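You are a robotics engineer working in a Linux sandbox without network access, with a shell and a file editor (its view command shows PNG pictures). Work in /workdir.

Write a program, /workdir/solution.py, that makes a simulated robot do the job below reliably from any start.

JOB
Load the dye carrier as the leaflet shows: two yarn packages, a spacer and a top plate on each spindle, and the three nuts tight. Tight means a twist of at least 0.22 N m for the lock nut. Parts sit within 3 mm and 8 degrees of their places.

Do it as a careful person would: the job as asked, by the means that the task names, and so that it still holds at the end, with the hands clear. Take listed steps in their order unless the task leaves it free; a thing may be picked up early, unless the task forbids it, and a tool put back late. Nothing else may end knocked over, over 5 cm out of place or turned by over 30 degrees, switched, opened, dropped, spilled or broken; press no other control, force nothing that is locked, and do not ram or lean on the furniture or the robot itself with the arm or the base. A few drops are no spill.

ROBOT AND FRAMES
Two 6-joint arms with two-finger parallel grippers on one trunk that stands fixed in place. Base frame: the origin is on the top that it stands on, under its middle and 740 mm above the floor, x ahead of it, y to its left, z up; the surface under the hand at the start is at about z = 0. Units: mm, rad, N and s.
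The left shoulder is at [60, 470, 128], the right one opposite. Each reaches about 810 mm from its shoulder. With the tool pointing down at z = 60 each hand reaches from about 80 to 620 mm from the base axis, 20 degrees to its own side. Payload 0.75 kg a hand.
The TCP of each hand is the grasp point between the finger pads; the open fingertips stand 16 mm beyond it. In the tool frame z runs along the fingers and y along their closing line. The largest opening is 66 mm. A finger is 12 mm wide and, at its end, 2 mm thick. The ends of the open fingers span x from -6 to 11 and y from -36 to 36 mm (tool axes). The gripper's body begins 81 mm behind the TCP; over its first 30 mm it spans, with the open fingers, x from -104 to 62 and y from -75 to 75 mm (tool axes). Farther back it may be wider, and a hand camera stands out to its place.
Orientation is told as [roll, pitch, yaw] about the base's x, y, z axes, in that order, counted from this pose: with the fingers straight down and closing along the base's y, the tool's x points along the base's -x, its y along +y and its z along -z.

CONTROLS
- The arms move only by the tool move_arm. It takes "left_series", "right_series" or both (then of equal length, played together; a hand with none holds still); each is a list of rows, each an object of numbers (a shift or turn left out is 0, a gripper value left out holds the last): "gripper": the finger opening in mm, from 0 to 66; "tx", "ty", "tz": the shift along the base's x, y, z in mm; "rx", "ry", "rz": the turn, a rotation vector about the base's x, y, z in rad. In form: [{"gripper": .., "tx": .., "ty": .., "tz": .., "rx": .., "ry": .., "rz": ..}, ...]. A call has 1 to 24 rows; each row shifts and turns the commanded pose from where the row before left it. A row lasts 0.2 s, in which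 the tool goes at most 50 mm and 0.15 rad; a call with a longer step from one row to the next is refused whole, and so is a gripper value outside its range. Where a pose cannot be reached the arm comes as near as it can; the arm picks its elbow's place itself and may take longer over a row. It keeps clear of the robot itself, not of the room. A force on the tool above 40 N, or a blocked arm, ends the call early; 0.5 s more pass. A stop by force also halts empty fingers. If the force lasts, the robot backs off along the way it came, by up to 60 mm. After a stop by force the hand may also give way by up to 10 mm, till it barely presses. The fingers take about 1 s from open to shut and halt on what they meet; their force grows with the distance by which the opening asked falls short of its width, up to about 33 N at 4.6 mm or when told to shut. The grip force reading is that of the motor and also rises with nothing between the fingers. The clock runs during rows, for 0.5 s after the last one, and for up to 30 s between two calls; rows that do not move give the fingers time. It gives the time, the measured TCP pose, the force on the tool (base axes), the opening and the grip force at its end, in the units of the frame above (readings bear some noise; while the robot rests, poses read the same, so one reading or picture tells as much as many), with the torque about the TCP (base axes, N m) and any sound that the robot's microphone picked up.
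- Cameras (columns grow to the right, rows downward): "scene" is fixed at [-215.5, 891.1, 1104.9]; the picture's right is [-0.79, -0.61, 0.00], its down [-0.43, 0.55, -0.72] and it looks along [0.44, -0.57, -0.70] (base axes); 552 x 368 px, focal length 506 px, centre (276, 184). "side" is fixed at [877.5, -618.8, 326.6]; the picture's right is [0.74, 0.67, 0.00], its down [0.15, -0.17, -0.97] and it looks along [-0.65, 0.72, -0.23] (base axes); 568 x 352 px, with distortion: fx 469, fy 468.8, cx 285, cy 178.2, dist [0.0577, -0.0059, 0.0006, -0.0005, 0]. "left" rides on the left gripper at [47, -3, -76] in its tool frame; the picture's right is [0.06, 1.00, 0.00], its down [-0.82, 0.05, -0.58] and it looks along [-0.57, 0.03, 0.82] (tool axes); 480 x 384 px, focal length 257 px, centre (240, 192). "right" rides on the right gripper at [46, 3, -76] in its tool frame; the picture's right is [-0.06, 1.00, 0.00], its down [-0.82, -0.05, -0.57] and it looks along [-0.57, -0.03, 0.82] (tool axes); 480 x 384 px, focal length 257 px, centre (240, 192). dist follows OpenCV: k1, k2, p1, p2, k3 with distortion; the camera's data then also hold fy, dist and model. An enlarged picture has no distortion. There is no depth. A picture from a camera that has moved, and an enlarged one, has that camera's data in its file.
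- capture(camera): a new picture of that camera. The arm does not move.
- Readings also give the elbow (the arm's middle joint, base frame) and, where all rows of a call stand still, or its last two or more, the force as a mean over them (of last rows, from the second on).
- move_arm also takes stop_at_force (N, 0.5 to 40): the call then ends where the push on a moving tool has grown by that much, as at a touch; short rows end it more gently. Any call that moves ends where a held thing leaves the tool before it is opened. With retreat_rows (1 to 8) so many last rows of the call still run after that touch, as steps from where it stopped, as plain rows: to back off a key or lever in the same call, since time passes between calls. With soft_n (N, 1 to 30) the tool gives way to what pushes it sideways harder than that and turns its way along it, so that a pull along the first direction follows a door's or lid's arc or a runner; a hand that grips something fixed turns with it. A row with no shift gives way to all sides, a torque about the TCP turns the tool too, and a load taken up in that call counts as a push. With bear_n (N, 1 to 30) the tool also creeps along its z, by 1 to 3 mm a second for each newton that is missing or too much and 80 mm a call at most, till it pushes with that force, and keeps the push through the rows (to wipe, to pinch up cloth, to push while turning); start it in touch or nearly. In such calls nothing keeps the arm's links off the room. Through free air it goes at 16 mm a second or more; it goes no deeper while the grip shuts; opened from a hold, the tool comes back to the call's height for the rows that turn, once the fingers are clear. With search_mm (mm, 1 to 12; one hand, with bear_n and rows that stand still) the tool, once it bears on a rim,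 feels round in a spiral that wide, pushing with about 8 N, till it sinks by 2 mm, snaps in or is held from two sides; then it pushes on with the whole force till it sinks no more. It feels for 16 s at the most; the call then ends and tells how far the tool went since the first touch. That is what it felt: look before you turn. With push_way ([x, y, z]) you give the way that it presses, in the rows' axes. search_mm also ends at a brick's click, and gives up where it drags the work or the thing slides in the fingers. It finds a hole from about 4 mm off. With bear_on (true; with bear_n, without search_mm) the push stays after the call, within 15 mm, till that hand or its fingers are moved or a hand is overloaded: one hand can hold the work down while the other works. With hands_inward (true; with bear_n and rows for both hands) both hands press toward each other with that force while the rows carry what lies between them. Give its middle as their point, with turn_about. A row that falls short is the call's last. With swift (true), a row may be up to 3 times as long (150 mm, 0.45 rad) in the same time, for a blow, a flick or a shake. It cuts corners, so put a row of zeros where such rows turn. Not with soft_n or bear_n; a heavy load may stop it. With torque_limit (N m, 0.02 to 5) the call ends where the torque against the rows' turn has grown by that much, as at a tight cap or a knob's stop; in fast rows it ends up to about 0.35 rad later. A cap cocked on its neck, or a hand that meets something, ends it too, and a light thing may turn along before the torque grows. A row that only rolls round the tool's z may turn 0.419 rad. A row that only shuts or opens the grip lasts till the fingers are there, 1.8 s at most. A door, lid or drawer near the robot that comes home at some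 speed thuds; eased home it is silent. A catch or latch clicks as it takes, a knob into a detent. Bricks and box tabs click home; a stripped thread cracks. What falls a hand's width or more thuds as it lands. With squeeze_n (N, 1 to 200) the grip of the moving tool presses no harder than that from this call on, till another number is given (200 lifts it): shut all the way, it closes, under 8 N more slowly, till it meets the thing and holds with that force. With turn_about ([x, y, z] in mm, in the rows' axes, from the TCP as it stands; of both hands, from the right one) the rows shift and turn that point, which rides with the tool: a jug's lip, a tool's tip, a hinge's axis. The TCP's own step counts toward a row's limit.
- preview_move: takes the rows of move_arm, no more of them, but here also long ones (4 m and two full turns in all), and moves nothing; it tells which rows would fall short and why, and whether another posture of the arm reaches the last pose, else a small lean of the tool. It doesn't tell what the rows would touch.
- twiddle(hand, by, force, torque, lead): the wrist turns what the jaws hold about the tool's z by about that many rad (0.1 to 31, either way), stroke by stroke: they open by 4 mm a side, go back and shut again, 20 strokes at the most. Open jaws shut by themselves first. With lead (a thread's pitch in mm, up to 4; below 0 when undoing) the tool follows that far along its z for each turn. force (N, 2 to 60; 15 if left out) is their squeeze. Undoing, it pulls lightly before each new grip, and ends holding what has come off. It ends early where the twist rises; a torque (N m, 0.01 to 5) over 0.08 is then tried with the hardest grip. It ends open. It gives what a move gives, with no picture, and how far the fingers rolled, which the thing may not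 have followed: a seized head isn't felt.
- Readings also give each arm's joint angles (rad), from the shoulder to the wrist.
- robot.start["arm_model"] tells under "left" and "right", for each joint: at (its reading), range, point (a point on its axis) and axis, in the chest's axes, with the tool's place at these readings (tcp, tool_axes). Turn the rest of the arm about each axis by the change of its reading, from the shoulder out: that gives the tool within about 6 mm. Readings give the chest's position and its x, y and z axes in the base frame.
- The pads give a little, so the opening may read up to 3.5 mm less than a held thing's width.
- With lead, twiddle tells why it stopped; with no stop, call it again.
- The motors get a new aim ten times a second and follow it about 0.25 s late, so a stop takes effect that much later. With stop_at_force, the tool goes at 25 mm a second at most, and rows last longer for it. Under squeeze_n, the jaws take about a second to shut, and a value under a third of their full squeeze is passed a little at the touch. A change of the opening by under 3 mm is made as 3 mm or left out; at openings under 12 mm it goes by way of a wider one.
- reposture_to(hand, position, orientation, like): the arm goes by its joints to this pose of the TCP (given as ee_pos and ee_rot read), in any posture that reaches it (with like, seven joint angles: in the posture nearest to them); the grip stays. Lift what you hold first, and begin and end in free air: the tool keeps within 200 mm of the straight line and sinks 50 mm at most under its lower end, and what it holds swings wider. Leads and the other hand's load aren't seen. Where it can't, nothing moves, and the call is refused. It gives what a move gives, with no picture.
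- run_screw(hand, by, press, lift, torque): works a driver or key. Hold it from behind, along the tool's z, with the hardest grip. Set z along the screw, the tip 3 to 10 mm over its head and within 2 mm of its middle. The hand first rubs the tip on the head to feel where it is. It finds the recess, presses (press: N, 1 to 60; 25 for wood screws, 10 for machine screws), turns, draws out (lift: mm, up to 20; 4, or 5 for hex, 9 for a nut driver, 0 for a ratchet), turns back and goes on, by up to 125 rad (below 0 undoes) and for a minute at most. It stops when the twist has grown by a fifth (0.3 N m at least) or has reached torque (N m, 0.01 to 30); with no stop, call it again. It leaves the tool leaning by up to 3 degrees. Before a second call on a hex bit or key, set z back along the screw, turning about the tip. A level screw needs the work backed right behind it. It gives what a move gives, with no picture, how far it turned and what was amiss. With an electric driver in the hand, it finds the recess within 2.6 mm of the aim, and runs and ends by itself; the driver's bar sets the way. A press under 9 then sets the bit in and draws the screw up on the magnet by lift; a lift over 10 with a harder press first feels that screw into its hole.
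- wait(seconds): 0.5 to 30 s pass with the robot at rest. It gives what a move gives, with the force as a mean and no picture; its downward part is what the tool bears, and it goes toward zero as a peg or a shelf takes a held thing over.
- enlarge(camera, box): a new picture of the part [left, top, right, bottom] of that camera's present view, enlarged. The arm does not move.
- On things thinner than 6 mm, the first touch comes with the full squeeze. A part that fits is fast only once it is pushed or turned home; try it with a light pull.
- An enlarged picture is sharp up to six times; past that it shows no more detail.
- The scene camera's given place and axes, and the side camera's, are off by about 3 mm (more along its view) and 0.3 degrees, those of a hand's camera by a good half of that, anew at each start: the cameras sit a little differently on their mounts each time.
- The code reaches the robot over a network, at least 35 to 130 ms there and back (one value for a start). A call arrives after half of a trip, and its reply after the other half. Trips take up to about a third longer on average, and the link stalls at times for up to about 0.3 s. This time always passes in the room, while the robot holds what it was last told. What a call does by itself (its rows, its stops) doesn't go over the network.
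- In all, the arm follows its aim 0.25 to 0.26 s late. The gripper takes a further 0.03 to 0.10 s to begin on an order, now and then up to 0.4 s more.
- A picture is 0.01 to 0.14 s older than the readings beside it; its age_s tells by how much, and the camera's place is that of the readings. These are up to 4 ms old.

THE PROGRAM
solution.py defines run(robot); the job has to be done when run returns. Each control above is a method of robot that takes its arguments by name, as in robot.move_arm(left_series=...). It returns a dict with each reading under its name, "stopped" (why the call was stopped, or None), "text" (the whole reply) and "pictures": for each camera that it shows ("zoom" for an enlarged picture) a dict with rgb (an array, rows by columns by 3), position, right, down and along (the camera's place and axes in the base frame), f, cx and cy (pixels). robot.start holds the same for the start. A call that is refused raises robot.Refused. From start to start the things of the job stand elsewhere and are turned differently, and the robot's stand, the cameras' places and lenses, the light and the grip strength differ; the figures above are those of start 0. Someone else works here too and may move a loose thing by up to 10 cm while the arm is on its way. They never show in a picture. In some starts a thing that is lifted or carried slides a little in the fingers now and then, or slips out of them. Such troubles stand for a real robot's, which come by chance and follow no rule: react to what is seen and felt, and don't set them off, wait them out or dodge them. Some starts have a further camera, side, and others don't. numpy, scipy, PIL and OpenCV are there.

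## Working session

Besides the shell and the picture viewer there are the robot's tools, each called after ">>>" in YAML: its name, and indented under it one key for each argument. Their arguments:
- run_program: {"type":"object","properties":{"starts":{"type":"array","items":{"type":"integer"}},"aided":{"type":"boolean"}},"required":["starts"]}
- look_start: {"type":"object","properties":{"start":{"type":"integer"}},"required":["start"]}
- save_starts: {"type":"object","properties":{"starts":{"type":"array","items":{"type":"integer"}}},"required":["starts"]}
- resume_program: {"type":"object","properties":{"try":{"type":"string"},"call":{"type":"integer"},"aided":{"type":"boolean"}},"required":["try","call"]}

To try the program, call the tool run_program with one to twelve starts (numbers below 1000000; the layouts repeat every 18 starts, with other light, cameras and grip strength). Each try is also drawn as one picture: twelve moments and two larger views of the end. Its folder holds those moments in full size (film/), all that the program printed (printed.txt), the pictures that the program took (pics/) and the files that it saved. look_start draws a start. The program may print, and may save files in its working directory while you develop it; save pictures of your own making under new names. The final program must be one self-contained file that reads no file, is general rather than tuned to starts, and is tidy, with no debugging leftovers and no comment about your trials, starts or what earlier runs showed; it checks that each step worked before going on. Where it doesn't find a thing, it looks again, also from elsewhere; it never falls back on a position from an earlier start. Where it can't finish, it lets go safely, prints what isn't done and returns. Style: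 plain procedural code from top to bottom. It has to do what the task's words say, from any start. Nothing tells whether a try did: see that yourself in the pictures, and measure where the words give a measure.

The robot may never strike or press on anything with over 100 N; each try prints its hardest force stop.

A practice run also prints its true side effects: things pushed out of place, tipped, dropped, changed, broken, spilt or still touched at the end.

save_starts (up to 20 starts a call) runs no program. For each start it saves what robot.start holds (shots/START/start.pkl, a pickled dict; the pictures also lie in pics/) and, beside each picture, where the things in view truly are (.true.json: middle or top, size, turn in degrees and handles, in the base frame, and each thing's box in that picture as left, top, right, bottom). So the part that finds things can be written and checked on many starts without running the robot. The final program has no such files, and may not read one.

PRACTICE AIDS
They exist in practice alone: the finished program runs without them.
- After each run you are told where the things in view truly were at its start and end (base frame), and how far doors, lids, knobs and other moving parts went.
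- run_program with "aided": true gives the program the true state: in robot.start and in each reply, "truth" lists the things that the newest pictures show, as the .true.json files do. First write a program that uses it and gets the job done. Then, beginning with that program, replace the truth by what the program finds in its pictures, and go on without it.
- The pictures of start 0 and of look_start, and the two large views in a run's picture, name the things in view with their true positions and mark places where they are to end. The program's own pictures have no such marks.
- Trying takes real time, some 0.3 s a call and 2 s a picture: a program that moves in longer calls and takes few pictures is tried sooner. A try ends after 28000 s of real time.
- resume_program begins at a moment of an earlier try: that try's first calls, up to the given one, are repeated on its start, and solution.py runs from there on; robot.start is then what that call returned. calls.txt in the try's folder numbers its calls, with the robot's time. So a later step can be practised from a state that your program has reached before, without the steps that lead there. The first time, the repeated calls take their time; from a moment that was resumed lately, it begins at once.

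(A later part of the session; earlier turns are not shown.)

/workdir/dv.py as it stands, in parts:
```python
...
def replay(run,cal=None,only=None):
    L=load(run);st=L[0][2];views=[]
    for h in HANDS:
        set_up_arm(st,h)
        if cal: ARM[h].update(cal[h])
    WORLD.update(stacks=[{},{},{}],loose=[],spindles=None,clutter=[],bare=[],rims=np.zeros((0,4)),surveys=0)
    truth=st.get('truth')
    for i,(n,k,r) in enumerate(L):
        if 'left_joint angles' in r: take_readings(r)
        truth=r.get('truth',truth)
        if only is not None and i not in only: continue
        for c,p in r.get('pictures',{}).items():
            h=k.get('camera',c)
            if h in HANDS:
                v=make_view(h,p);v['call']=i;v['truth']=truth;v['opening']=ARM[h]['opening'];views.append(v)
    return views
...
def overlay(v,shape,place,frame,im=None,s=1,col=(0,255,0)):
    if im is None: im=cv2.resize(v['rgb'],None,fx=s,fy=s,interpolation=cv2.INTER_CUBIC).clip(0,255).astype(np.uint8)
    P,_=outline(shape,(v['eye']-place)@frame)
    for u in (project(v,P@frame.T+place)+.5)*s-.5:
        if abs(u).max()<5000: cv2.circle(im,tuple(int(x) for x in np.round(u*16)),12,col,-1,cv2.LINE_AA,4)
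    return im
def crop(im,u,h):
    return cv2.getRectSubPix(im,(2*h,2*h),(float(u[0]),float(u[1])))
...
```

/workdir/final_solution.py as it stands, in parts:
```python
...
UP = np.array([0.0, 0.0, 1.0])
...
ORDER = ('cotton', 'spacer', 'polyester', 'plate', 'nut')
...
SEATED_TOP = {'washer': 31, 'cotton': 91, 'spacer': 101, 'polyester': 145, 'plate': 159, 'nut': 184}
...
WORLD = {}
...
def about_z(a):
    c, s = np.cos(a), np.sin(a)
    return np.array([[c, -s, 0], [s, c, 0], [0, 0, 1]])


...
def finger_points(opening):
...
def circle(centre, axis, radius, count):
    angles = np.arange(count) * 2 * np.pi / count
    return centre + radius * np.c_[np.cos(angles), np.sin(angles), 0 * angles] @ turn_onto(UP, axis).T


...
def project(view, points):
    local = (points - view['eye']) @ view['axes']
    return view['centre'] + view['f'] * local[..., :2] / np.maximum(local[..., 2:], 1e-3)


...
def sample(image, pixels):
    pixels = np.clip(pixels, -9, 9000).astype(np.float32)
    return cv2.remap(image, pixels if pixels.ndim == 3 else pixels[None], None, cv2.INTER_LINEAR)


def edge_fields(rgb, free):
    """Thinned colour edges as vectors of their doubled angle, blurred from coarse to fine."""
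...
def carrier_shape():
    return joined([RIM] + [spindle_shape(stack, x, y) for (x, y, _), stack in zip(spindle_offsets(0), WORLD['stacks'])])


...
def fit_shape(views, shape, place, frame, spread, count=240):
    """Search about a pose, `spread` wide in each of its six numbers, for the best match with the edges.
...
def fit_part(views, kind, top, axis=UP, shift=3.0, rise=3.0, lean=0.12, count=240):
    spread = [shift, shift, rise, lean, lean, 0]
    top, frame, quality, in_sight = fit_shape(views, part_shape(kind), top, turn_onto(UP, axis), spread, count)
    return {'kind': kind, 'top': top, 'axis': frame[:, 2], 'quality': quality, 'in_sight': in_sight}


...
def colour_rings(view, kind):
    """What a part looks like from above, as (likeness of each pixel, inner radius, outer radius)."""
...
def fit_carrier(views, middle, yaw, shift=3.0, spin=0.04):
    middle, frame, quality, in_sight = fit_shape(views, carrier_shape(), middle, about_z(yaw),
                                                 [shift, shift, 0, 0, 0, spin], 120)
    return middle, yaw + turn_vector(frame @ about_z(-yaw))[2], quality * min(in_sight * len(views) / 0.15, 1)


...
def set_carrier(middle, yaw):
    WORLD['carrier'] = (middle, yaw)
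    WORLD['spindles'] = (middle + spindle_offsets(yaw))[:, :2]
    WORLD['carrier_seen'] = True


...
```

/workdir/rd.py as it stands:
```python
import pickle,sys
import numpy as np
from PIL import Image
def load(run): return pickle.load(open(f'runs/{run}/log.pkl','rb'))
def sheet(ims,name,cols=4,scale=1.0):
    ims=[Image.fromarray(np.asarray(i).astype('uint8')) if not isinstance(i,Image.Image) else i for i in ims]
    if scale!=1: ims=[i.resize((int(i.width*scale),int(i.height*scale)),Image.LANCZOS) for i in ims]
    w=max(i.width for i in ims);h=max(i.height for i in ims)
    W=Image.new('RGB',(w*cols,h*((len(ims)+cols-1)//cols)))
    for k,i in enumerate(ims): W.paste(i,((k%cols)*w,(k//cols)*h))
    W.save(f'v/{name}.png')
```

View /workdir/v/s1013.png

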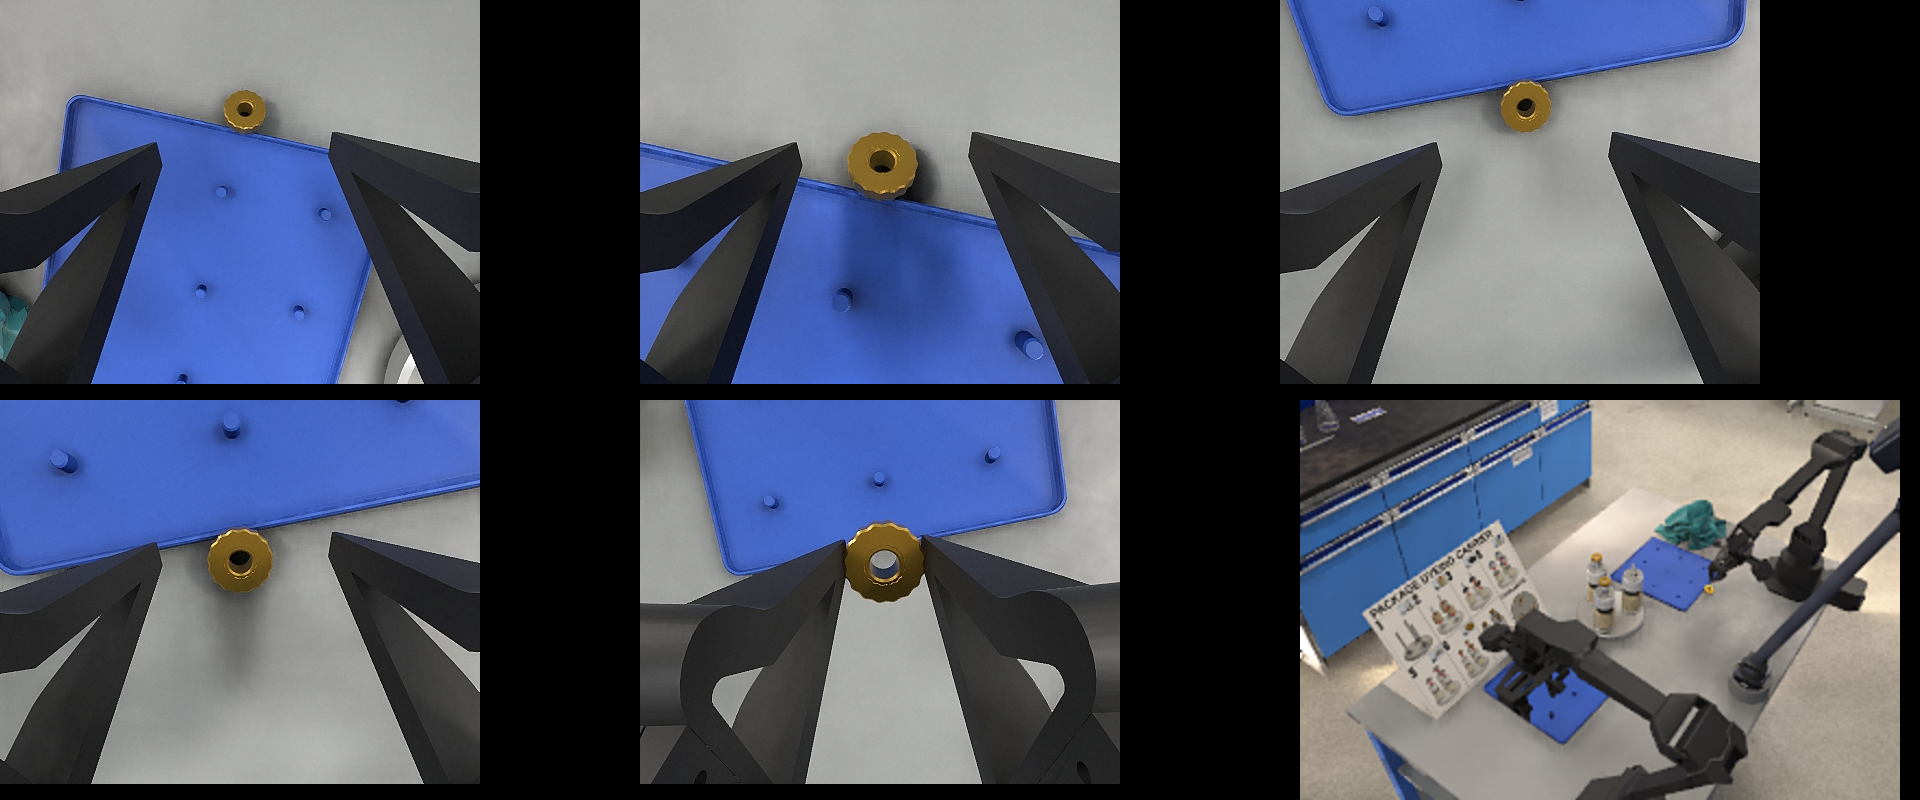

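>>> run_program:
  starts: [3003,4008,5011,6007]

```text
start 3003: the program ran to its end; ended at 2217 s after 1279 calls; force stops 0; side effects: none; picture: runs/027_start3003/film.png
truly, at the start (base frame, mm): dye carrier middle [422.0, -15.0, 90.0], turned -92.0 degrees; cotton package middle [445.0, 333.0, 35.0], turned -90.0 degrees; spacer middle [407.0, -186.0, 10.0], turned -89.0 degrees; polyester package middle [213.0, 390.0, 22.0], turned -136.0 degrees; top plate middle [489.0, -184.0, 12.0], turned -89.0 degrees; cotton package middle [283.0, 245.0, 35.0], turned -37.0 degrees; spacer middle [408.0, -266.0, 10.0], turned -89.0 degrees; polyester package middle [445.0, 250.0, 27.0], turned -90.0 degrees; top plate middle [490.0, -264.0, 12.0], turned -89.0 degrees; cotton package middle [445.0, 167.0, 35.0], turned -90.0 degrees; spacer middle [410.0, -346.0, 10.0], turned -89.0 degrees; polyester package middle [369.0, 169.0, 27.0], turned -176.0 degrees; top plate middle [492.0, -344.0, 12.0], turned -89.0 degrees; lock nut middle [294.0, -191.0, 13.0], turned -27.0 degrees; lock nut middle [242.0, -282.0, 8.0], turned 2.0 degrees; lock nut middle [174.0, -306.0, 8.0], turned 96.0 degrees
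truly, at the end (base frame, mm): dye carrier middle [425.0, -20.0, 90.0], turned -96.0 degrees; cotton package middle [482.0, -25.0, 62.0], turned -63.0 degrees; spacer middle [483.0, -25.0, 97.0], turned -117.0 degrees; polyester package middle [392.0, -67.0, 124.0], turned -30.0 degrees; top plate middle [484.0, -25.0, 153.0], turned -55.0 degrees; cotton package middle [401.0, 33.0, 62.0], turned -19.0 degrees; spacer middle [392.0, -67.0, 97.0], turned -25.0 degrees; polyester package middle [482.0, -26.0, 124.0], turned -67.0 degrees; top plate middle [402.0, 33.0, 153.0], turned -43.0 degrees; cotton package middle [391.0, -67.0, 62.0], turned -157.0 degrees; spacer middle [401.0, 34.0, 97.0], turned 45.0 degrees; polyester package middle [401.0, 34.0, 124.0], turned -162.0 degrees; top plate middle [391.0, -67.0, 153.0], turned -22.0 degrees; lock nut middle [402.0, 33.0, 167.0], turned 175.0 degrees; lock nut middle [483.0, -25.0, 167.0], turned 158.0 degrees; lock nut middle [391.0, -67.0, 167.0], turned 167.0 degrees
The carrier is loaded. The nuts are tight at 0.41, 0.39 and 0.38 N m.

start 4008: the program ran to its end; ended at 1553 s after 971 calls; force stops 0; side effects: none; picture: runs/027_start4008/film.png
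truly, at the start (base frame, mm): dye carrier middle [198.0, -14.0, 90.0], turned 5.0 degrees; cotton package middle [341.0, 343.0, 35.0], turned -87.0 degrees; spacer middle [285.0, -180.0, 10.0], turned -90.0 degrees; polyester package middle [216.0, 402.0, 24.0], turned 129.0 degrees; top plate middle [367.0, -180.0, 12.0], turned -90.0 degrees; cotton package middle [244.0, 304.0, 35.0], turned 67.0 degrees; spacer middle [285.0, -260.0, 10.0], turned -90.0 degrees; polyester package middle [141.0, 180.0, 24.0], turned -26.0 degrees; top plate middle [367.0, -260.0, 12.0], turned -90.0 degrees; cotton package middle [307.0, 220.0, 35.0], turned 26.0 degrees; spacer middle [285.0, -340.0, 10.0], turned -90.0 degrees; polyester package middle [231.0, 170.0, 27.0], turned -87.0 degrees; top plate middle [367.0, -340.0, 12.0], turned -90.0 degrees; lock nut middle [227.0, -159.0, 13.0], turned -77.0 degrees; lock nut middle [203.0, -260.0, 13.0], turned -90.0 degrees; lock nut middle [94.0, -346.0, 8.0], turned -165.0 degrees
truly, at the end (base frame, mm): dye carrier middle [198.0, -15.0, 90.0], turned 5.0 degrees; cotton package middle [250.0, -40.0, 62.0], turned -110.0 degrees; spacer middle [250.0, -40.0, 97.0], turned -110.0 degrees; polyester package middle [150.0, -48.0, 124.0], turned -168.0 degrees; top plate middle [250.0, -40.0, 153.0], turned -97.0 degrees; cotton package middle [150.0, -47.0, 62.0], turned 4.0 degrees; spacer middle [193.0, 43.0, 97.0], turned 147.0 degrees; polyester package middle [250.0, -39.0, 124.0], turned 31.0 degrees; top plate middle [194.0, 43.0, 153.0], turned 100.0 degrees; cotton package middle [193.0, 42.0, 62.0], turned 22.0 degrees; spacer middle [150.0, -48.0, 97.0], turned 169.0 degrees; polyester package middle [193.0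, 43.0, 124.0], turned -71.0 degrees; top plate middle [150.0, -48.0, 153.0], turned 103.0 degrees; lock nut middle [250.0, -40.0, 167.0], turned -119.0 degrees; lock nut middle [193.0, 43.0, 167.0], turned 69.0 degrees; lock nut middle [150.0, -48.0, 167.0], turned -103.0 degrees
The carrier is loaded. The nuts are tight at 0.40, 0.34 and 0.32 N m.

start 5011: the program ran to its end; ended at 1703 s after 1076 calls; force stops 0; side effects: none; picture: runs/027_start5011/film.png
truly, at the start (base frame, mm): dye carrier middle [353.0, -46.0, 90.0], turned 173.0 degrees; cotton package middle [445.0, 283.0, 35.0], turned -90.0 degrees; spacer middle [385.0, -230.0, 10.0], turned -90.0 degrees; polyester package middle [208.0, 264.0, 22.0], turned 82.0 degrees; top plate middle [467.0, -230.0, 12.0], turned -90.0 degrees; cotton package middle [347.0, 225.0, 35.0], turned -139.0 degrees; spacer middle [385.0, -310.0, 10.0], turned -90.0 degrees; polyester package middle [445.0, 200.0, 27.0], turned -90.0 degrees; top plate middle [467.0, -310.0, 12.0], turned -90.0 degrees; cotton package middle [445.0, 117.0, 35.0], turned -90.0 degrees; spacer middle [385.0, -390.0, 10.0], turned -90.0 degrees; polyester package middle [281.0, 121.0, 28.0], turned 79.0 degrees; top plate middle [467.0, -390.0, 12.0], turned -90.0 degrees; lock nut middle [321.0, -201.0, 13.0], turned -33.0 degrees; lock nut middle [304.0, -275.0, 13.0], turned 152.0 degrees; lock nut middle [192.0, -370.0, 8.0], turned 105.0 degrees
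truly, at the end (base frame, mm): dye carrier middle [359.0, -56.0, 90.0], turned 165.0 degrees; cotton package middle [318.0, -14.0, 62.0], turned -165.0 degrees; spacer middle [415.0, -41.0, 97.0], turned -101.0 degrees; polyester package middle [318.0, -15.0, 124.0], turned -77.0 degrees; top plate middle [415.0, -41.0, 153.0], turned -56.0 degrees; cotton package middle [343.0, -112.0, 62.0], turned 120.0 degrees; spacer middle [318.0, -15.0, 97.0], turned -33.0 degrees; polyester package middle [415.0, -41.0, 124.0], turned 151.0 degrees; top plate middle [318.0, -15.0, 153.0], turned -35.0 degrees; cotton package middle [415.0, -41.0, 62.0], turned -123.0 degrees; spacer middle [344.0, -112.0, 97.0], turned 51.0 degrees; polyester package middle [343.0, -112.0, 124.0], turned 48.0 degrees; top plate middle [344.0, -112.0, 153.0], turned 27.0 degrees; lock nut middle [344.0, -112.0, 167.0], turned -85.0 degrees; lock nut middle [318.0, -15.0, 167.0], turned -67.0 degrees; lock nut middle [415.0, -41.0, 167.0], turned -99.0 degrees
The carrier is loaded. The nuts are tight at 0.34, 0.36 and 0.37 N m.

start 6007: the program ran to its end; ended at 1462 s after 906 calls; force stops 0; side effects: none; picture: runs/027_start6007/film.png
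truly, at the start (base frame, mm): dye carrier middle [366.0, 61.0, 90.0], turned -88.0 degrees; cotton package middle [336.0, 404.0, 36.0], turned 55.0 degrees; spacer middle [335.0, -130.0, 10.0], turned -90.0 degrees; polyester package middle [231.0, 399.0, 28.0], turned 175.0 degrees; top plate middle [417.0, -130.0, 12.0], turned -90.0 degrees; cotton package middle [127.0, 304.0, 30.0], turned -157.0 degrees; spacer middle [335.0, -210.0, 10.0], turned -90.0 degrees; polyester package middle [356.0, 302.0, 27.0], turned -64.0 degrees; top plate middle [417.0, -210.0, 12.0], turned -90.0 degrees; cotton package middle [395.0, 217.0, 35.0], turned -90.0 degrees; spacer middle [335.0, -290.0, 10.0], turned -90.0 degrees; polyester package middle [240.0, 219.0, 27.0], turned -177.0 degrees; top plate middle [417.0, -290.0, 12.0], turned -90.0 degrees; lock nut middle [235.0, -99.0, 13.0], turned -29.0 degrees; lock nut middle [241.0, -174.0, 13.0], turned -22.0 degrees; lock nut middle [119.0, -321.0, 8.0], turned 89.0 degrees
truly, at the end (base frame, mm): dye carrier middle [369.0, 67.0, 90.0], turned -84.0 degrees; cotton package middle [335.0, 114.0, 62.0], turned 45.0 degrees; spacer middle [426.0, 74.0, 97.0], turned -113.0 degrees; polyester package middle [426.0, 74.0, 124.0], turned -147.0 degrees; top plate middle [335.0, 114.0, 153.0], turned -98.0 degrees; cotton package middle [345.0, 14.0, 62.0], turned 34.0 degrees; spacer middle [346.0, 14.0, 97.0], turned 37.0 degrees; polyester package middle [334.0, 114.0, 124.0], turned -51.0 degrees; top plate middle [427.0, 73.0, 153.0], turned 65.0 degrees; cotton package middle [426.0, 73.0, 62.0], turned -68.0 degrees; spacer middle [335.0, 114.0, 97.0], turned 65.0 degrees; polyester package middle [346.0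, 14.0, 124.0], turned 31.0 degrees; top plate middle [346.0, 14.0, 153.0], turned 66.0 degrees; lock nut middle [346.0, 14.0, 167.0], turned -74.0 degrees; lock nut middle [427.0, 73.0, 167.0], turned 15.0 degrees; lock nut middle [335.0, 114.0, 167.0], turned -123.0 degrees
The carrier is loaded. The nuts are tight at 0.36, 0.39 and 0.42 N m.
```

>>> run_program:
  starts: [7003,8012,9003,10006]

```text
start 7003: the program ran to its end; ended at 1251 s after 852 calls; force stops 0; side effects: none; picture: runs/028_start7003/film.png
truly, at the start (base frame, mm): dye carrier middle [324.0, 47.0, 90.0], turned -98.0 degrees; cotton package middle [394.0, 389.0, 35.0], turned -88.0 degrees; spacer middle [335.0, -130.0, 10.0], turned -90.0 degrees; polyester package middle [238.0, 391.0, 27.0], turned 87.0 degrees; top plate middle [417.0, -130.0, 12.0], turned -90.0 degrees; cotton package middle [277.0, 301.0, 35.0], turned -88.0 degrees; spacer middle [335.0, -210.0, 10.0], turned -90.0 degrees; polyester package middle [397.0, 306.0, 27.0], turned -88.0 degrees; top plate middle [417.0, -210.0, 12.0], turned -90.0 degrees; cotton package middle [400.0, 223.0, 35.0], turned -88.0 degrees; spacer middle [335.0, -290.0, 10.0], turned -90.0 degrees; polyester package middle [280.0, 219.0, 27.0], turned -88.0 degrees; top plate middle [417.0, -290.0, 12.0], turned -90.0 degrees; lock nut middle [236.0, -150.0, 13.0], turned 2.0 degrees; lock nut middle [243.0, -228.0, 13.0], turned 134.0 degrees; lock nut middle [166.0, -277.0, 8.0], turned 82.0 degrees
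truly, at the end (base frame, mm): dye carrier middle [324.0, 48.0, 90.0], turned -96.0 degrees; cotton package middle [301.0, 101.0, 62.0], turned -81.0 degrees; spacer middle [382.0, 42.0, 97.0], turned -16.0 degrees; polyester package middle [290.0, 2.0, 124.0], turned -146.0 degrees; top plate middle [381.0, 41.0, 153.0], turned -122.0 degrees; cotton package middle [290.0, 1.0, 62.0], turned -84.0 degrees; spacer middle [301.0, 101.0, 97.0], turned -35.0 degrees; polyester package middle [381.0, 41.0, 124.0], turned -87.0 degrees; top plate middle [301.0, 101.0, 153.0], turned 74.0 degrees; cotton package middle [381.0, 41.0, 62.0], turned -81.0 degrees; spacer middle [290.0, 1.0, 97.0], turned 92.0 degrees; polyester package middle [300.0, 101.0, 124.0], turned -128.0 degrees; top plate middle [290.0, 1.0, 153.0], turned 72.0 degrees; lock nut middle [382.0, 42.0, 167.0], turned -50.0 degrees; lock nut middle [290.0, 1.0, 167.0], turned -46.0 degrees; lock nut middle [301.0, 101.0, 167.0], turned -70.0 degrees
The carrier is loaded. The nuts are tight at 0.39, 0.39 and 0.38 N m.

start 8012: the program ran to its end; ended at 1461 s after 952 calls; force stops 0; side effects: none; picture: runs/028_start8012/film.png
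truly, at the start (base frame, mm): dye carrier middle [302.0, 82.0, 90.0], turned -91.0 degrees; cotton package middle [424.0, 458.0, 36.0], turned -140.0 degrees; spacer middle [345.0, -80.0, 10.0], turned -92.0 degrees; polyester package middle [269.0, 451.0, 27.0], turned -93.0 degrees; top plate middle [427.0, -83.0, 12.0], turned -92.0 degrees; cotton package middle [214.0, 355.0, 36.0], turned 153.0 degrees; spacer middle [342.0, -160.0, 10.0], turned -92.0 degrees; polyester package middle [383.0, 360.0, 27.0], turned -93.0 degrees; top plate middle [424.0, -163.0, 12.0], turned -92.0 degrees; cotton package middle [413.0, 280.0, 35.0], turned -96.0 degrees; spacer middle [320.0, -221.0, 10.0], turned -93.0 degrees; polyester package middle [230.0, 269.0, 28.0], turned -172.0 degrees; top plate middle [422.0, -243.0, 12.0], turned -92.0 degrees; lock nut middle [204.0, -58.0, 10.0], turned -9.0 degrees; lock nut middle [227.0, -145.0, 13.0], turned 13.0 degrees; lock nut middle [240.0, -199.0, 13.0], turned -91.0 degrees
truly, at the end (base frame, mm): dye carrier middle [303.0, 85.0, 90.0], turned -89.0 degrees; cotton package middle [361.0, 86.0, 62.0], turned -159.0 degrees; spacer middle [360.0, 86.0, 97.0], turned -139.0 degrees; polyester package middle [273.0, 134.0, 124.0], turned 43.0 degrees; top plate middle [361.0, 85.0, 153.0], turned -105.0 degrees; cotton package middle [274.0, 34.0, 62.0], turned 41.0 degrees; spacer middle [274.0, 35.0, 97.0], turned 92.0 degrees; polyester package middle [360.0, 86.0, 124.0], turned -91.0 degrees; top plate middle [275.0, 34.0, 153.0], turned 49.0 degrees; cotton package middle [273.0, 135.0, 62.0], turned -150.0 degrees; spacer middle [273.0, 135.0, 97.0], turned 92.0 degrees; polyester package middle [274.0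, 34.0, 124.0], turned -21.0 degrees; top plate middle [273.0, 135.0, 153.0], turned 72.0 degrees; lock nut middle [274.0, 35.0, 167.0], turned -79.0 degrees; lock nut middle [273.0, 135.0, 167.0], turned -102.0 degrees; lock nut middle [361.0, 86.0, 167.0], turned -46.0 degrees
The carrier is loaded. The nuts are tight at 0.36, 0.43 and 0.38 N m.

start 9003: the program ran to its end; ended at 1322 s after 1018 calls; force stops 0; side effects: none; picture: runs/028_start9003/film.png
truly, at the start (base frame, mm): dye carrier middle [328.0, 51.0, 90.0], turned -89.0 degrees; cotton package middle [441.0, 402.0, 36.0], turned 0.0 degrees; spacer middle [335.0, -130.0, 10.0], turned -90.0 degrees; polyester package middle [284.0, 458.0, 22.0], turned -14.0 degrees; top plate middle [417.0, -130.0, 12.0], turned -90.0 degrees; cotton package middle [280.0, 298.0, 35.0], turned -89.0 degrees; spacer middle [335.0, -210.0, 10.0], turned -90.0 degrees; polyester package middle [369.0, 353.0, 27.0], turned -82.0 degrees; top plate middle [417.0, -210.0, 12.0], turned -90.0 degrees; cotton package middle [401.0, 216.0, 35.0], turned -89.0 degrees; spacer middle [289.0, -282.0, 10.0], turned 35.0 degrees; polyester package middle [281.0, 215.0, 27.0], turned -89.0 degrees; top plate middle [417.0, -290.0, 12.0], turned -90.0 degrees; lock nut middle [253.0, -130.0, 13.0], turned -90.0 degrees; lock nut middle [253.0, -210.0, 13.0], turned -90.0 degrees; lock nut middle [181.0, -383.0, 8.0], turned -88.0 degrees
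truly, at the end (base frame, mm): dye carrier middle [326.0, 53.0, 90.0], turned -90.0 degrees; cotton package middle [298.0, 3.0, 62.0], turned -76.0 degrees; spacer middle [384.0, 53.0, 97.0], turned -116.0 degrees; polyester package middle [297.0, 3.0, 124.0], turned 137.0 degrees; top plate middle [384.0, 53.0, 153.0], turned -58.0 degrees; cotton package middle [297.0, 103.0, 62.0], turned -140.0 degrees; spacer middle [297.0, 104.0, 97.0], turned -27.0 degrees; polyester package middle [297.0, 103.0, 124.0], turned -159.0 degrees; top plate middle [297.0, 103.0, 153.0], turned -7.0 degrees; cotton package middle [384.0, 54.0, 62.0], turned -79.0 degrees; spacer middle [298.0, 3.0, 97.0], turned -135.0 degrees; polyester package middle [384.0, 54.0, 124.0], turned -72.0 degrees; top plate middle [298.0, 2.0, 153.0], turned 67.0 degrees; lock nut middle [297.0, 103.0, 167.0], turned 82.0 degrees; lock nut middle [384.0, 54.0, 167.0], turned 112.0 degrees; lock nut middle [298.0, 3.0, 167.0], turned 123.0 degrees
The carrier is loaded. The nuts are tight at 0.32, 0.30 and 0.33 N m.

start 10006: the program ran to its end; ended at 1517 s after 1036 calls; force stops 0; side effects: none; picture: runs/028_start10006/film.png
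truly, at the start (base frame, mm): dye carrier middle [246.0, -9.0, 90.0], turned -93.0 degrees; cotton package middle [345.0, 333.0, 35.0], turned -90.0 degrees; spacer middle [283.0, -179.0, 10.0], turned -92.0 degrees; polyester package middle [219.0, 407.0, 22.0], turned -63.0 degrees; top plate middle [365.0, -182.0, 12.0], turned -92.0 degrees; cotton package middle [90.0, 222.0, 30.0], turned 146.0 degrees; spacer middle [280.0, -259.0, 10.0], turned -92.0 degrees; polyester package middle [379.0, 254.0, 27.0], turned 180.0 degrees; top plate middle [362.0, -262.0, 12.0], turned -92.0 degrees; cotton package middle [345.0, 167.0, 35.0], turned -90.0 degrees; spacer middle [233.0, -345.0, 10.0], turned -90.0 degrees; polyester package middle [193.0, 147.0, 28.0], turned 137.0 degrees; top plate middle [358.0, -342.0, 12.0], turned -92.0 degrees; lock nut middle [428.0, -285.0, 8.0], turned 107.0 degrees; lock nut middle [191.0, -237.0, 13.0], turned 30.0 degrees; lock nut middle [169.0, -356.0, 13.0], turned 131.0 degrees
truly, at the end (base frame, mm): dye carrier middle [247.0, -12.0, 90.0], turned -96.0 degrees; cotton package middle [304.0, -18.0, 62.0], turned -136.0 degrees; spacer middle [223.0, 40.0, 97.0], turned -82.0 degrees; polyester package middle [223.0, 41.0, 124.0], turned 36.0 degrees; top plate middle [305.0, -18.0, 153.0], turned -51.0 degrees; cotton package middle [213.0, -59.0, 62.0], turned 142.0 degrees; spacer middle [305.0, -18.0, 97.0], turned 62.0 degrees; polyester package middle [304.0, -17.0, 124.0], turned 173.0 degrees; top plate middle [224.0, 41.0, 153.0], turned 89.0 degrees; cotton package middle [223.0, 40.0, 62.0], turned -93.0 degrees; spacer middle [213.0, -59.0, 97.0], turned 104.0 degrees; polyester package middle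 [213.0, -59.0, 124.0], turned 177.0 degrees; top plate middle [214.0, -59.0, 153.0], turned 76.0 degrees; lock nut middle [213.0, -59.0, 167.0], turned 168.0 degrees; lock nut middle [305.0, -18.0, 167.0], turned 166.0 degrees; lock nut middle [223.0, 41.0, 167.0], turned -6.0 degrees
The carrier is loaded. The nuts are tight at 0.35, 0.34 and 0.32 N m.
```

```bash
cd /workdir; export PYTHONPATH=$PYTHONPATH:/workdir; cmp solution.py runs/028_start10006/solution.py && cmp solution.py runs/026_start118/solution.py && echo same file; cat > t_end.py <<'E'
import json,glob,os,re
import numpy as np
from PIL import Image,ImageDraw
from rd import sheet
ims=[]
for run in sorted(glob.glob('runs/02[678]_*')):
    C=[l.split() for l in open(run+'/calls.txt')]; C=[(int(c[0]),float(c[1]),c[3]) for c in C]
    code=''.join({'move_arm':'m','reposture_to':'r','wait':'w','capture':'c','enlarge':'z'}[c[2]] for c in C)
    lastz=code.rfind('z')
    cut=[C[i][0] for i in range(1,lastz) if code[i:i+2]=='mr' and C[i+1][1]-C[i][1]<1.0]
    surveys=[m.start() for m in re.finditer(r'(r{1,3}wc){5,}',code)]
    picks=[m.start() for m in re.finditer(r'rm?wcmwcm+',code[:lastz])]
    print(run[5:],'last zoom',lastz,'cut short',cut,'surveys at',surveys,'picks',len(picks))
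    im=Image.open(sorted(glob.glob(run+'/film/*.png'))[-1]).convert('RGB'); ImageDraw.Draw(im).text((4,4),run[9:],fill='red'); ims.append(im)
sheet(ims,'ends',cols=4,scale=0.75)
E
python3 t_end.py
```

```text
same file
026_start1013 last zoom 563 cut short [538] surveys at [4] picks 16
026_start118 last zoom 603 cut short [] surveys at [4, 111, 498] picks 16
026_start2025 last zoom 501 cut short [] surveys at [4] picks 15
026_start227 last zoom 637 cut short [623] surveys at [4, 540, 579, 657, 698, 740, 782, 949, 991, 1033] picks 16
027_start3003 last zoom 775 cut short [] surveys at [4, 336, 578, 625, 706, 818] picks 18
027_start4008 last zoom 571 cut short [509, 513, 521, 525] surveys at [4, 177] picks 15
027_start5011 last zoom 655 cut short [] surveys at [4, 78, 207, 272] picks 17
027_start6007 last zoom 555 cut short [] surveys at [4, 175] picks 18
028_start10006 last zoom 625 cut short [522] surveys at [4, 164, 526] picks 16
028_start7003 last zoom 488 cut short [] surveys at [4] picks 15
028_start8012 last zoom 553 cut short [] surveys at [4, 681] picks 19
028_start9003 last zoom 495 cut short [] surveys at [4] picks 15
```

View /workdir/v/ends.png

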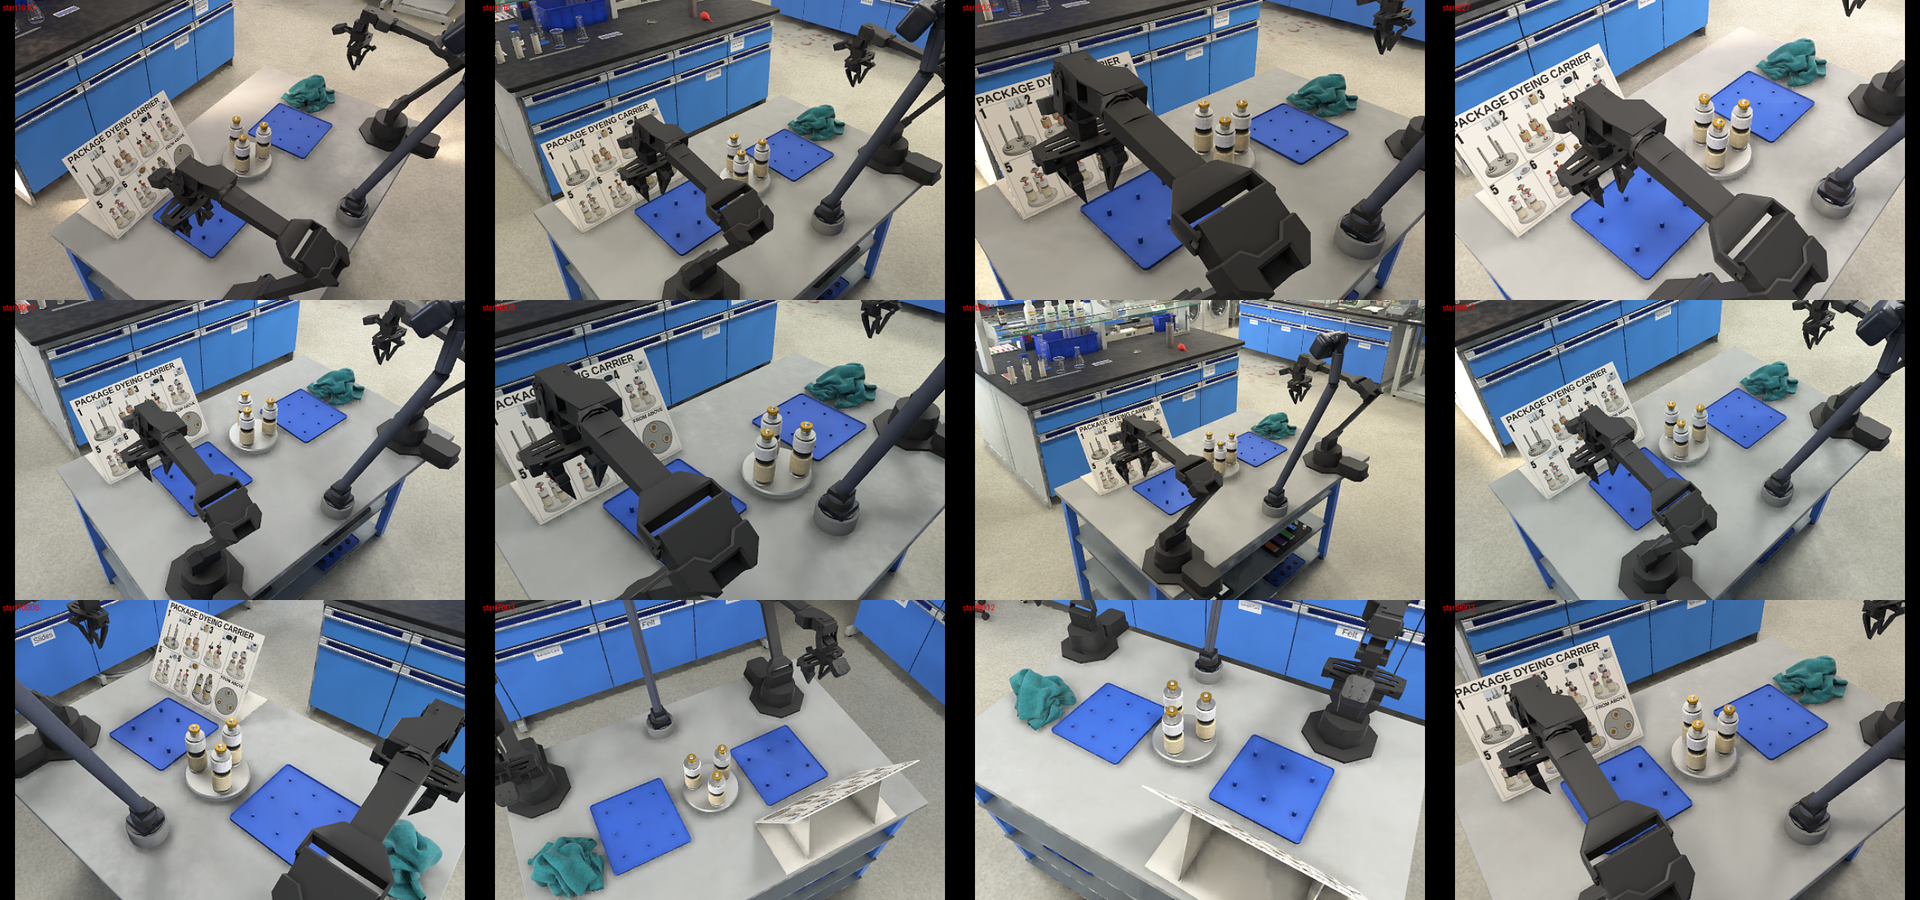

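```bash
cd /workdir; export PYTHONPATH=$PYTHONPATH:/workdir; cat > pp.py <<'E'
import json,glob,sys,re
from PIL import Image,ImageDraw
from rd import sheet
def index(run):
    C=[l.split() for l in open(f'runs/{run}/calls.txt')]; C=[(int(c[0]),float(c[1]),c[3]) for c in C]
    pics=sorted(f for f in glob.glob(f'runs/{run}/pics/*.png') if '/000_' not in f)
    pics.sort(key=lambda f:int(f.split('/')[-1].split('_')[0]))
    caps=[c[0] for c in C if c[2] in('capture','enlarge')]
    assert len(caps)==len(pics),(len(caps),len(pics))
    return C,dict(zip(caps,pics))
def code(C,a,b):
    return ''.join({'move_arm':'m','reposture_to':'r','wait':'','capture':f'[{c[0]}]','enlarge':f'<{c[0]}>'}[c[2]] for c in C if a<=c[0]<=b)
def show(items,name,cols=4,scale=0.8):
    ims=[]
    for run,calls in items:
        C,P=index(run)
        for c in calls:
            im=Image.open(P[c]).convert('RGB'); ImageDraw.Draw(im).text((4,4),f'{run[9:]} {c} {P[c].split("_")[-1][:-4]}',fill='red',font_size=20); ims.append(im)
    sheet(ims,name,cols=cols,scale=scale)
if __name__=='__main__':
    for a in sys.argv[1:]:
        run,x,y=a.split(':'); print(run,code(index(run)[0],int(x),int(y)))
E
python3 pp.py 026_start227:505:1090 028_start10006:500:580 027_start4008:495:545 027_start4008:160:185 027_start3003:315:345 027_start3003:555:830 026_start118:95:115 026_start118:470:502 027_start5011:60:82 027_start5011:185:280 027_start6007:155:180 028_start10006:145:170
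```

```text
026_start227 [505]mm[509]rrm[514]m[517]mmmmmmmrm[528]m[531]mmmmmmm[540]r[543]rr[547]r[550]r[553]r[556]r[559]r[562]rr[566]m<569>m<572>m<575>m[578]mrrr[584]r[587]r[590]r[593]r[596]r[599]rr[603]m<606>m<609>m<612>m<615>m[618]mrmmmr[626]m<629>m<632>m<635>m<638>m[641]mm[645]rrrm[651]m[654]rrmr[660]r[663]r[666]r[669]r[672]r[675]rr[679]r[682]r[685]r[688]r[691]r[694]rm[698]rr[702]r[705]r[708]r[711]r[714]r[717]rr[721]r[724]r[727]r[730]r[733]r[736]rm[740]rr[744]r[747]r[750]r[753]r[756]r[759]rr[763]r[766]r[769]r[772]r[775]r[778]rm[782]rr[786]r[789]r[792]r[795]r[798]r[801]rr[805]r[808]r[811]r[814]r[817]r[820]rm[824]m[827]m[830]mmmm[836]mm[840]mm[844]mm[848]mm[852]mmmmmmmmmmmmmmmmmmmmm[875]mmmmmmmmmmmmmmmmmmmmm[898]mmmmmmmmmmm[911]mmmmmmmmmm[923]mmmmmmmmmm[935]mmmmmmmmmmrm[949]rr[953]r[956]r[959]r[962]r[965]r[968]rr[972]r[975]r[978]r[981]r[984]r[987]rm[991]rr[995]r[998]r[1001]r[1004]r[1007]r[1010]rr[1014]r[1017]r[1020]r[1023]r[1026]r[1029]rm[1033]rr[1037]r[1040]r[1043]r[1046]r[1049]r[1052]rr[1056]r[1059]r[1062]r[1065]r[1068]r[1071]rm[1075]m[1078]m[1081]mm[1085]mm[1089]m
028_start10006 <501>m<504>m[507]mm[511]rrm[516]m[519]mmmrmmmr[529]r[532]r[535]r[538]r[541]r[544]rr[548]r[551]r[554]r[557]r[560]r[563]rr[567]m[570]mmm[575]rr[579]m
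027_start4008 <496>m[499]mm[503]rrm[508]mr[512]mrmmrm[520]mr[524]mrmmrm[532]m[535]mmm[540]r[543]m
027_start4008 [161]rr[165]m<168>m[171]mmm[176]mr[180]r[183]r
027_start3003 <316>m<319>m[322]mmm[327]r[330]m[333]mrmr[339]r[342]r[345]
027_start3003 m[557]mrr[562]m<565>m<568>m<571>m<574>m[577]mrrr[583]r[586]r[589]r[592]r[595]r[598]rr[602]m<605>m<608>m<611><613><615>m[618]mrrmmmmr[628]r[631]r[634]r[637]r[640]r[643]rr[647]r[650]r[653]r[656]r[659]r[662]rr[666]m[669]mmm[674]r[677]m<680>m<683>m[686]mm[690]rrm[695]m[698]mmm[703]rrmr[709]r[712]r[715]r[718]r[721]r[724]rr[728]r[731]r[734]r[737]r[740]r[743]rr[747]m[750]mmm[755]r[758]m<761>m<764>m<767>m<770>m<773>m<776>m[779]mmm[784]rrm[789]m[792]m[795]mmmm[801]mmmm[807]mmmmmmmm[817]mr[821]r[824]r[827]r[830]
026_start118 m[97]r[100]m[103]mmm[108]rrmrr[115]
026_start118 <471>m<474>m<477>m[480]mrr[485]m<488>m<491>m<494>m[497]mrrr
027_start5011 [60]m<63>m[66]mmm[71]r[74]m[77]mrr[82]
027_start5011 m[187]mmm[192]r[195]m<198>m[201]mmm[206]mr[210]r[213]r[216]r[219]r[222]r[225]rr[229]r[232]r[235]r[238]r[241]r[244]rr[248]m[251]mmm[256]rr[260]m<263>m[266]mmm[271]mrr[276]r[279]r
027_start6007 mmm[159]rrm[164]m[167]mmm[172]rrmr[178]r
028_start10006 <146>m<149>m<152>m<155>m[158]mmm[163]mrr[168]r
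```

```bash
cd /workdir; export PYTHONPATH=$PYTHONPATH:/workdir; python3 - <<'E'
from pp import *
show([('026_start227',[514,528,540,566,569,575,578,603,615,618,626,638,641,645,651,654,698,740,782,824,827,949,1033,1075])],'s227',cols=6,scale=0.66)
E
```

```text
(no output)
```

View /workdir/v/s227.png

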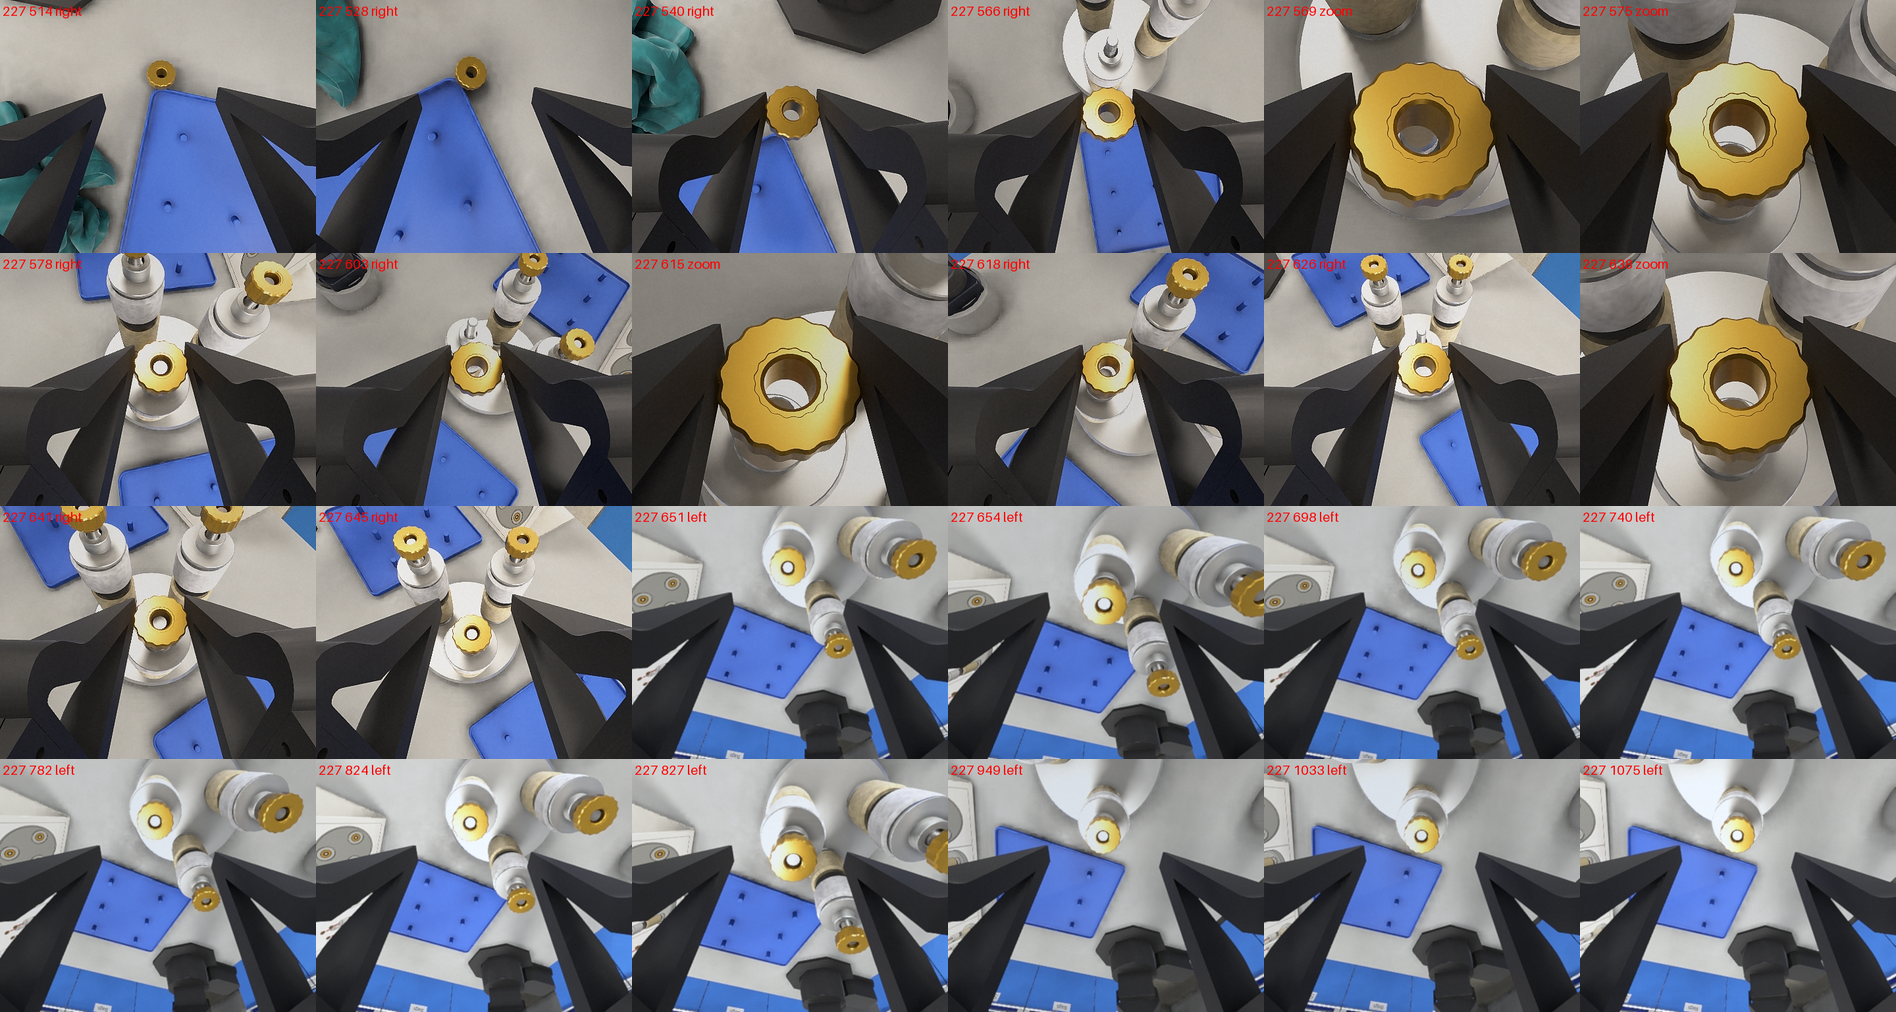

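```bash
cd /workdir; export PYTHONPATH=$PYTHONPATH:/workdir OMP_NUM_THREADS=1 OPENBLAS_NUM_THREADS=1; cat > t_227.py <<'E'
from dv import *
import json,pp
from PIL import Image
def jview(path,opening=66):
    j=json.load(open(path.replace('.png','.json'))); rgb=np.asarray(Image.open(path).convert('RGB'),np.float32)
    v={'rgb':rgb,'f':j['f'],'centre':np.array([j['cx'],j['cy']])-.5,'eye':np.array(j['position']),'axes':Rotation.from_matrix(np.c_[j['right'],j['down'],j['along']]).as_matrix()}
    s=1 if 'left' in path else -1
    m=(np.array([46.5,-3*s,-76]),Rotation.from_matrix(np.c_[[.06*s,1,0],[-.82,.05*s,-.575],[-.57,.03*s,.82]]).as_matrix())
    v['free']=np.ones(rgb.shape[:2],np.float32); F=(finger_points(opening)-m[0])@m[1]
    for P in (F[0::2],F[1::2]):
        P=P[P[:,2]>8]; cv2.fillConvexPoly(v['free'],cv2.convexHull((v['centre']+v['f']*P[:,:2]/P[:,2:]).astype(np.int32)),0)
    v['edges']=edge_fields(rgb,v['free']); return v
def settle(v,middle,yaw):
    """move the camera so that the carrier fits"""
    best=None
    for d in ((0,0),(12,0),(-12,0),(0,12),(0,-12)):
        p,f,q,s=fit_shape([v],carrier_shape(),middle+np.r_[d,0],about_z(yaw),[10,10,6,.03,.03,.05],400)
        p,f,q,s=fit_shape([v],carrier_shape(),p,f,[2,2,3,.01,.01,.01],400)
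        if best is None or q>best[2]: best=(p,f,q,s)
    p,f,q,s=best; R=about_z(yaw)@f.T
    v['eye']=middle+R@(v['eye']-p); v['axes']=R@v['axes']
    return q,s
if __name__=='__main__':
    C,P=pp.index('026_start227'); ims=[]
    for c,idx in ((651,0),(654,0),(698,0),(782,0),(824,0),(949,1),(1033,1),(1075,1)):
        WORLD.update(stacks=[{k:SEATED_TOP[k] for k in ORDER} for _ in range(3)])
        if idx: WORLD['stacks'][0]['nut']=175
        mid,yaw=np.array([313.,58.5,0]),np.radians(-.5); set_carrier(mid,yaw)
        v=jview(P[c]); q,s=settle(v,mid,yaw)
        tq=fit_carrier([v],mid,yaw,2.5,.004)[2]
        top=np.r_[WORLD['spindles'][idx],184]
        fit=max((fit_part([v],'nut',top,UP,.4,r,.003) for r in (1.5,5)),key=lambda f:f['quality'])
        px=project(v,circle(fit['top'],UP,12,36)); g=sample(colour_rings(v,'nut')[0][0],px)
        print(c,'carrier %.2f %.2f track %.2f'%(q,s,tq),'nut %.2f z %.1f'%(fit['quality'],fit['top'][2]),'gold %.2f'%g.mean(),np.percentile(sample(v['rgb'],px)[0],[10,50,90],axis=0).round().tolist())
        im=overlay(v,carrier_shape(),mid,about_z(yaw),s=2); ims.append(crop(im,project(v,top)*2,160))
    sheet(ims,'s227b',cols=4)
E
python3 t_227.py
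```

```text
651 carrier 0.50 0.94 track 0.50 nut 0.55 z 184.3 gold 0.51 [[211.0, 172.0, 69.0], [224.0, 218.0, 130.0], [225.0, 232.0, 222.0]]
654 carrier 0.48 0.86 track 0.48 nut 0.46 z 182.9 gold 0.49 [[192.0, 152.0, 59.0], [220.0, 217.0, 132.0], [221.0, 228.0, 234.0]]
698 carrier 0.50 0.95 track 0.50 nut 0.54 z 184.6 gold 0.45 [[212.0, 176.0, 76.0], [220.0, 221.0, 142.0], [221.0, 228.0, 224.0]]
782 carrier 0.50 0.95 track 0.50 nut 0.53 z 184.0 gold 0.50 [[212.0, 173.0, 70.0], [223.0, 218.0, 133.0], [225.0, 231.0, 221.0]]
824 carrier 0.51 0.95 track 0.51 nut 0.55 z 183.7 gold 0.65 [[231.0, 191.0, 82.0], [239.0, 239.0, 153.0], [241.0, 247.0, 242.0]]
949 carrier 0.48 0.38 track 0.48 nut 0.53 z 184.4 gold 0.35 [[217.0, 186.0, 86.0], [219.0, 225.0, 177.0], [221.0, 227.0, 232.0]]
1033 carrier 0.48 0.38 track 0.48 nut 0.54 z 184.8 gold 0.43 [[210.0, 173.0, 72.0], [220.0, 225.0, 158.0], [221.0, 228.0, 232.0]]
1075 carrier 0.50 0.38 track 0.50 nut 0.53 z 183.8 gold 0.66 [[230.0, 190.0, 80.0], [239.0, 243.0, 165.0], [240.0, 247.0, 250.0]]
```

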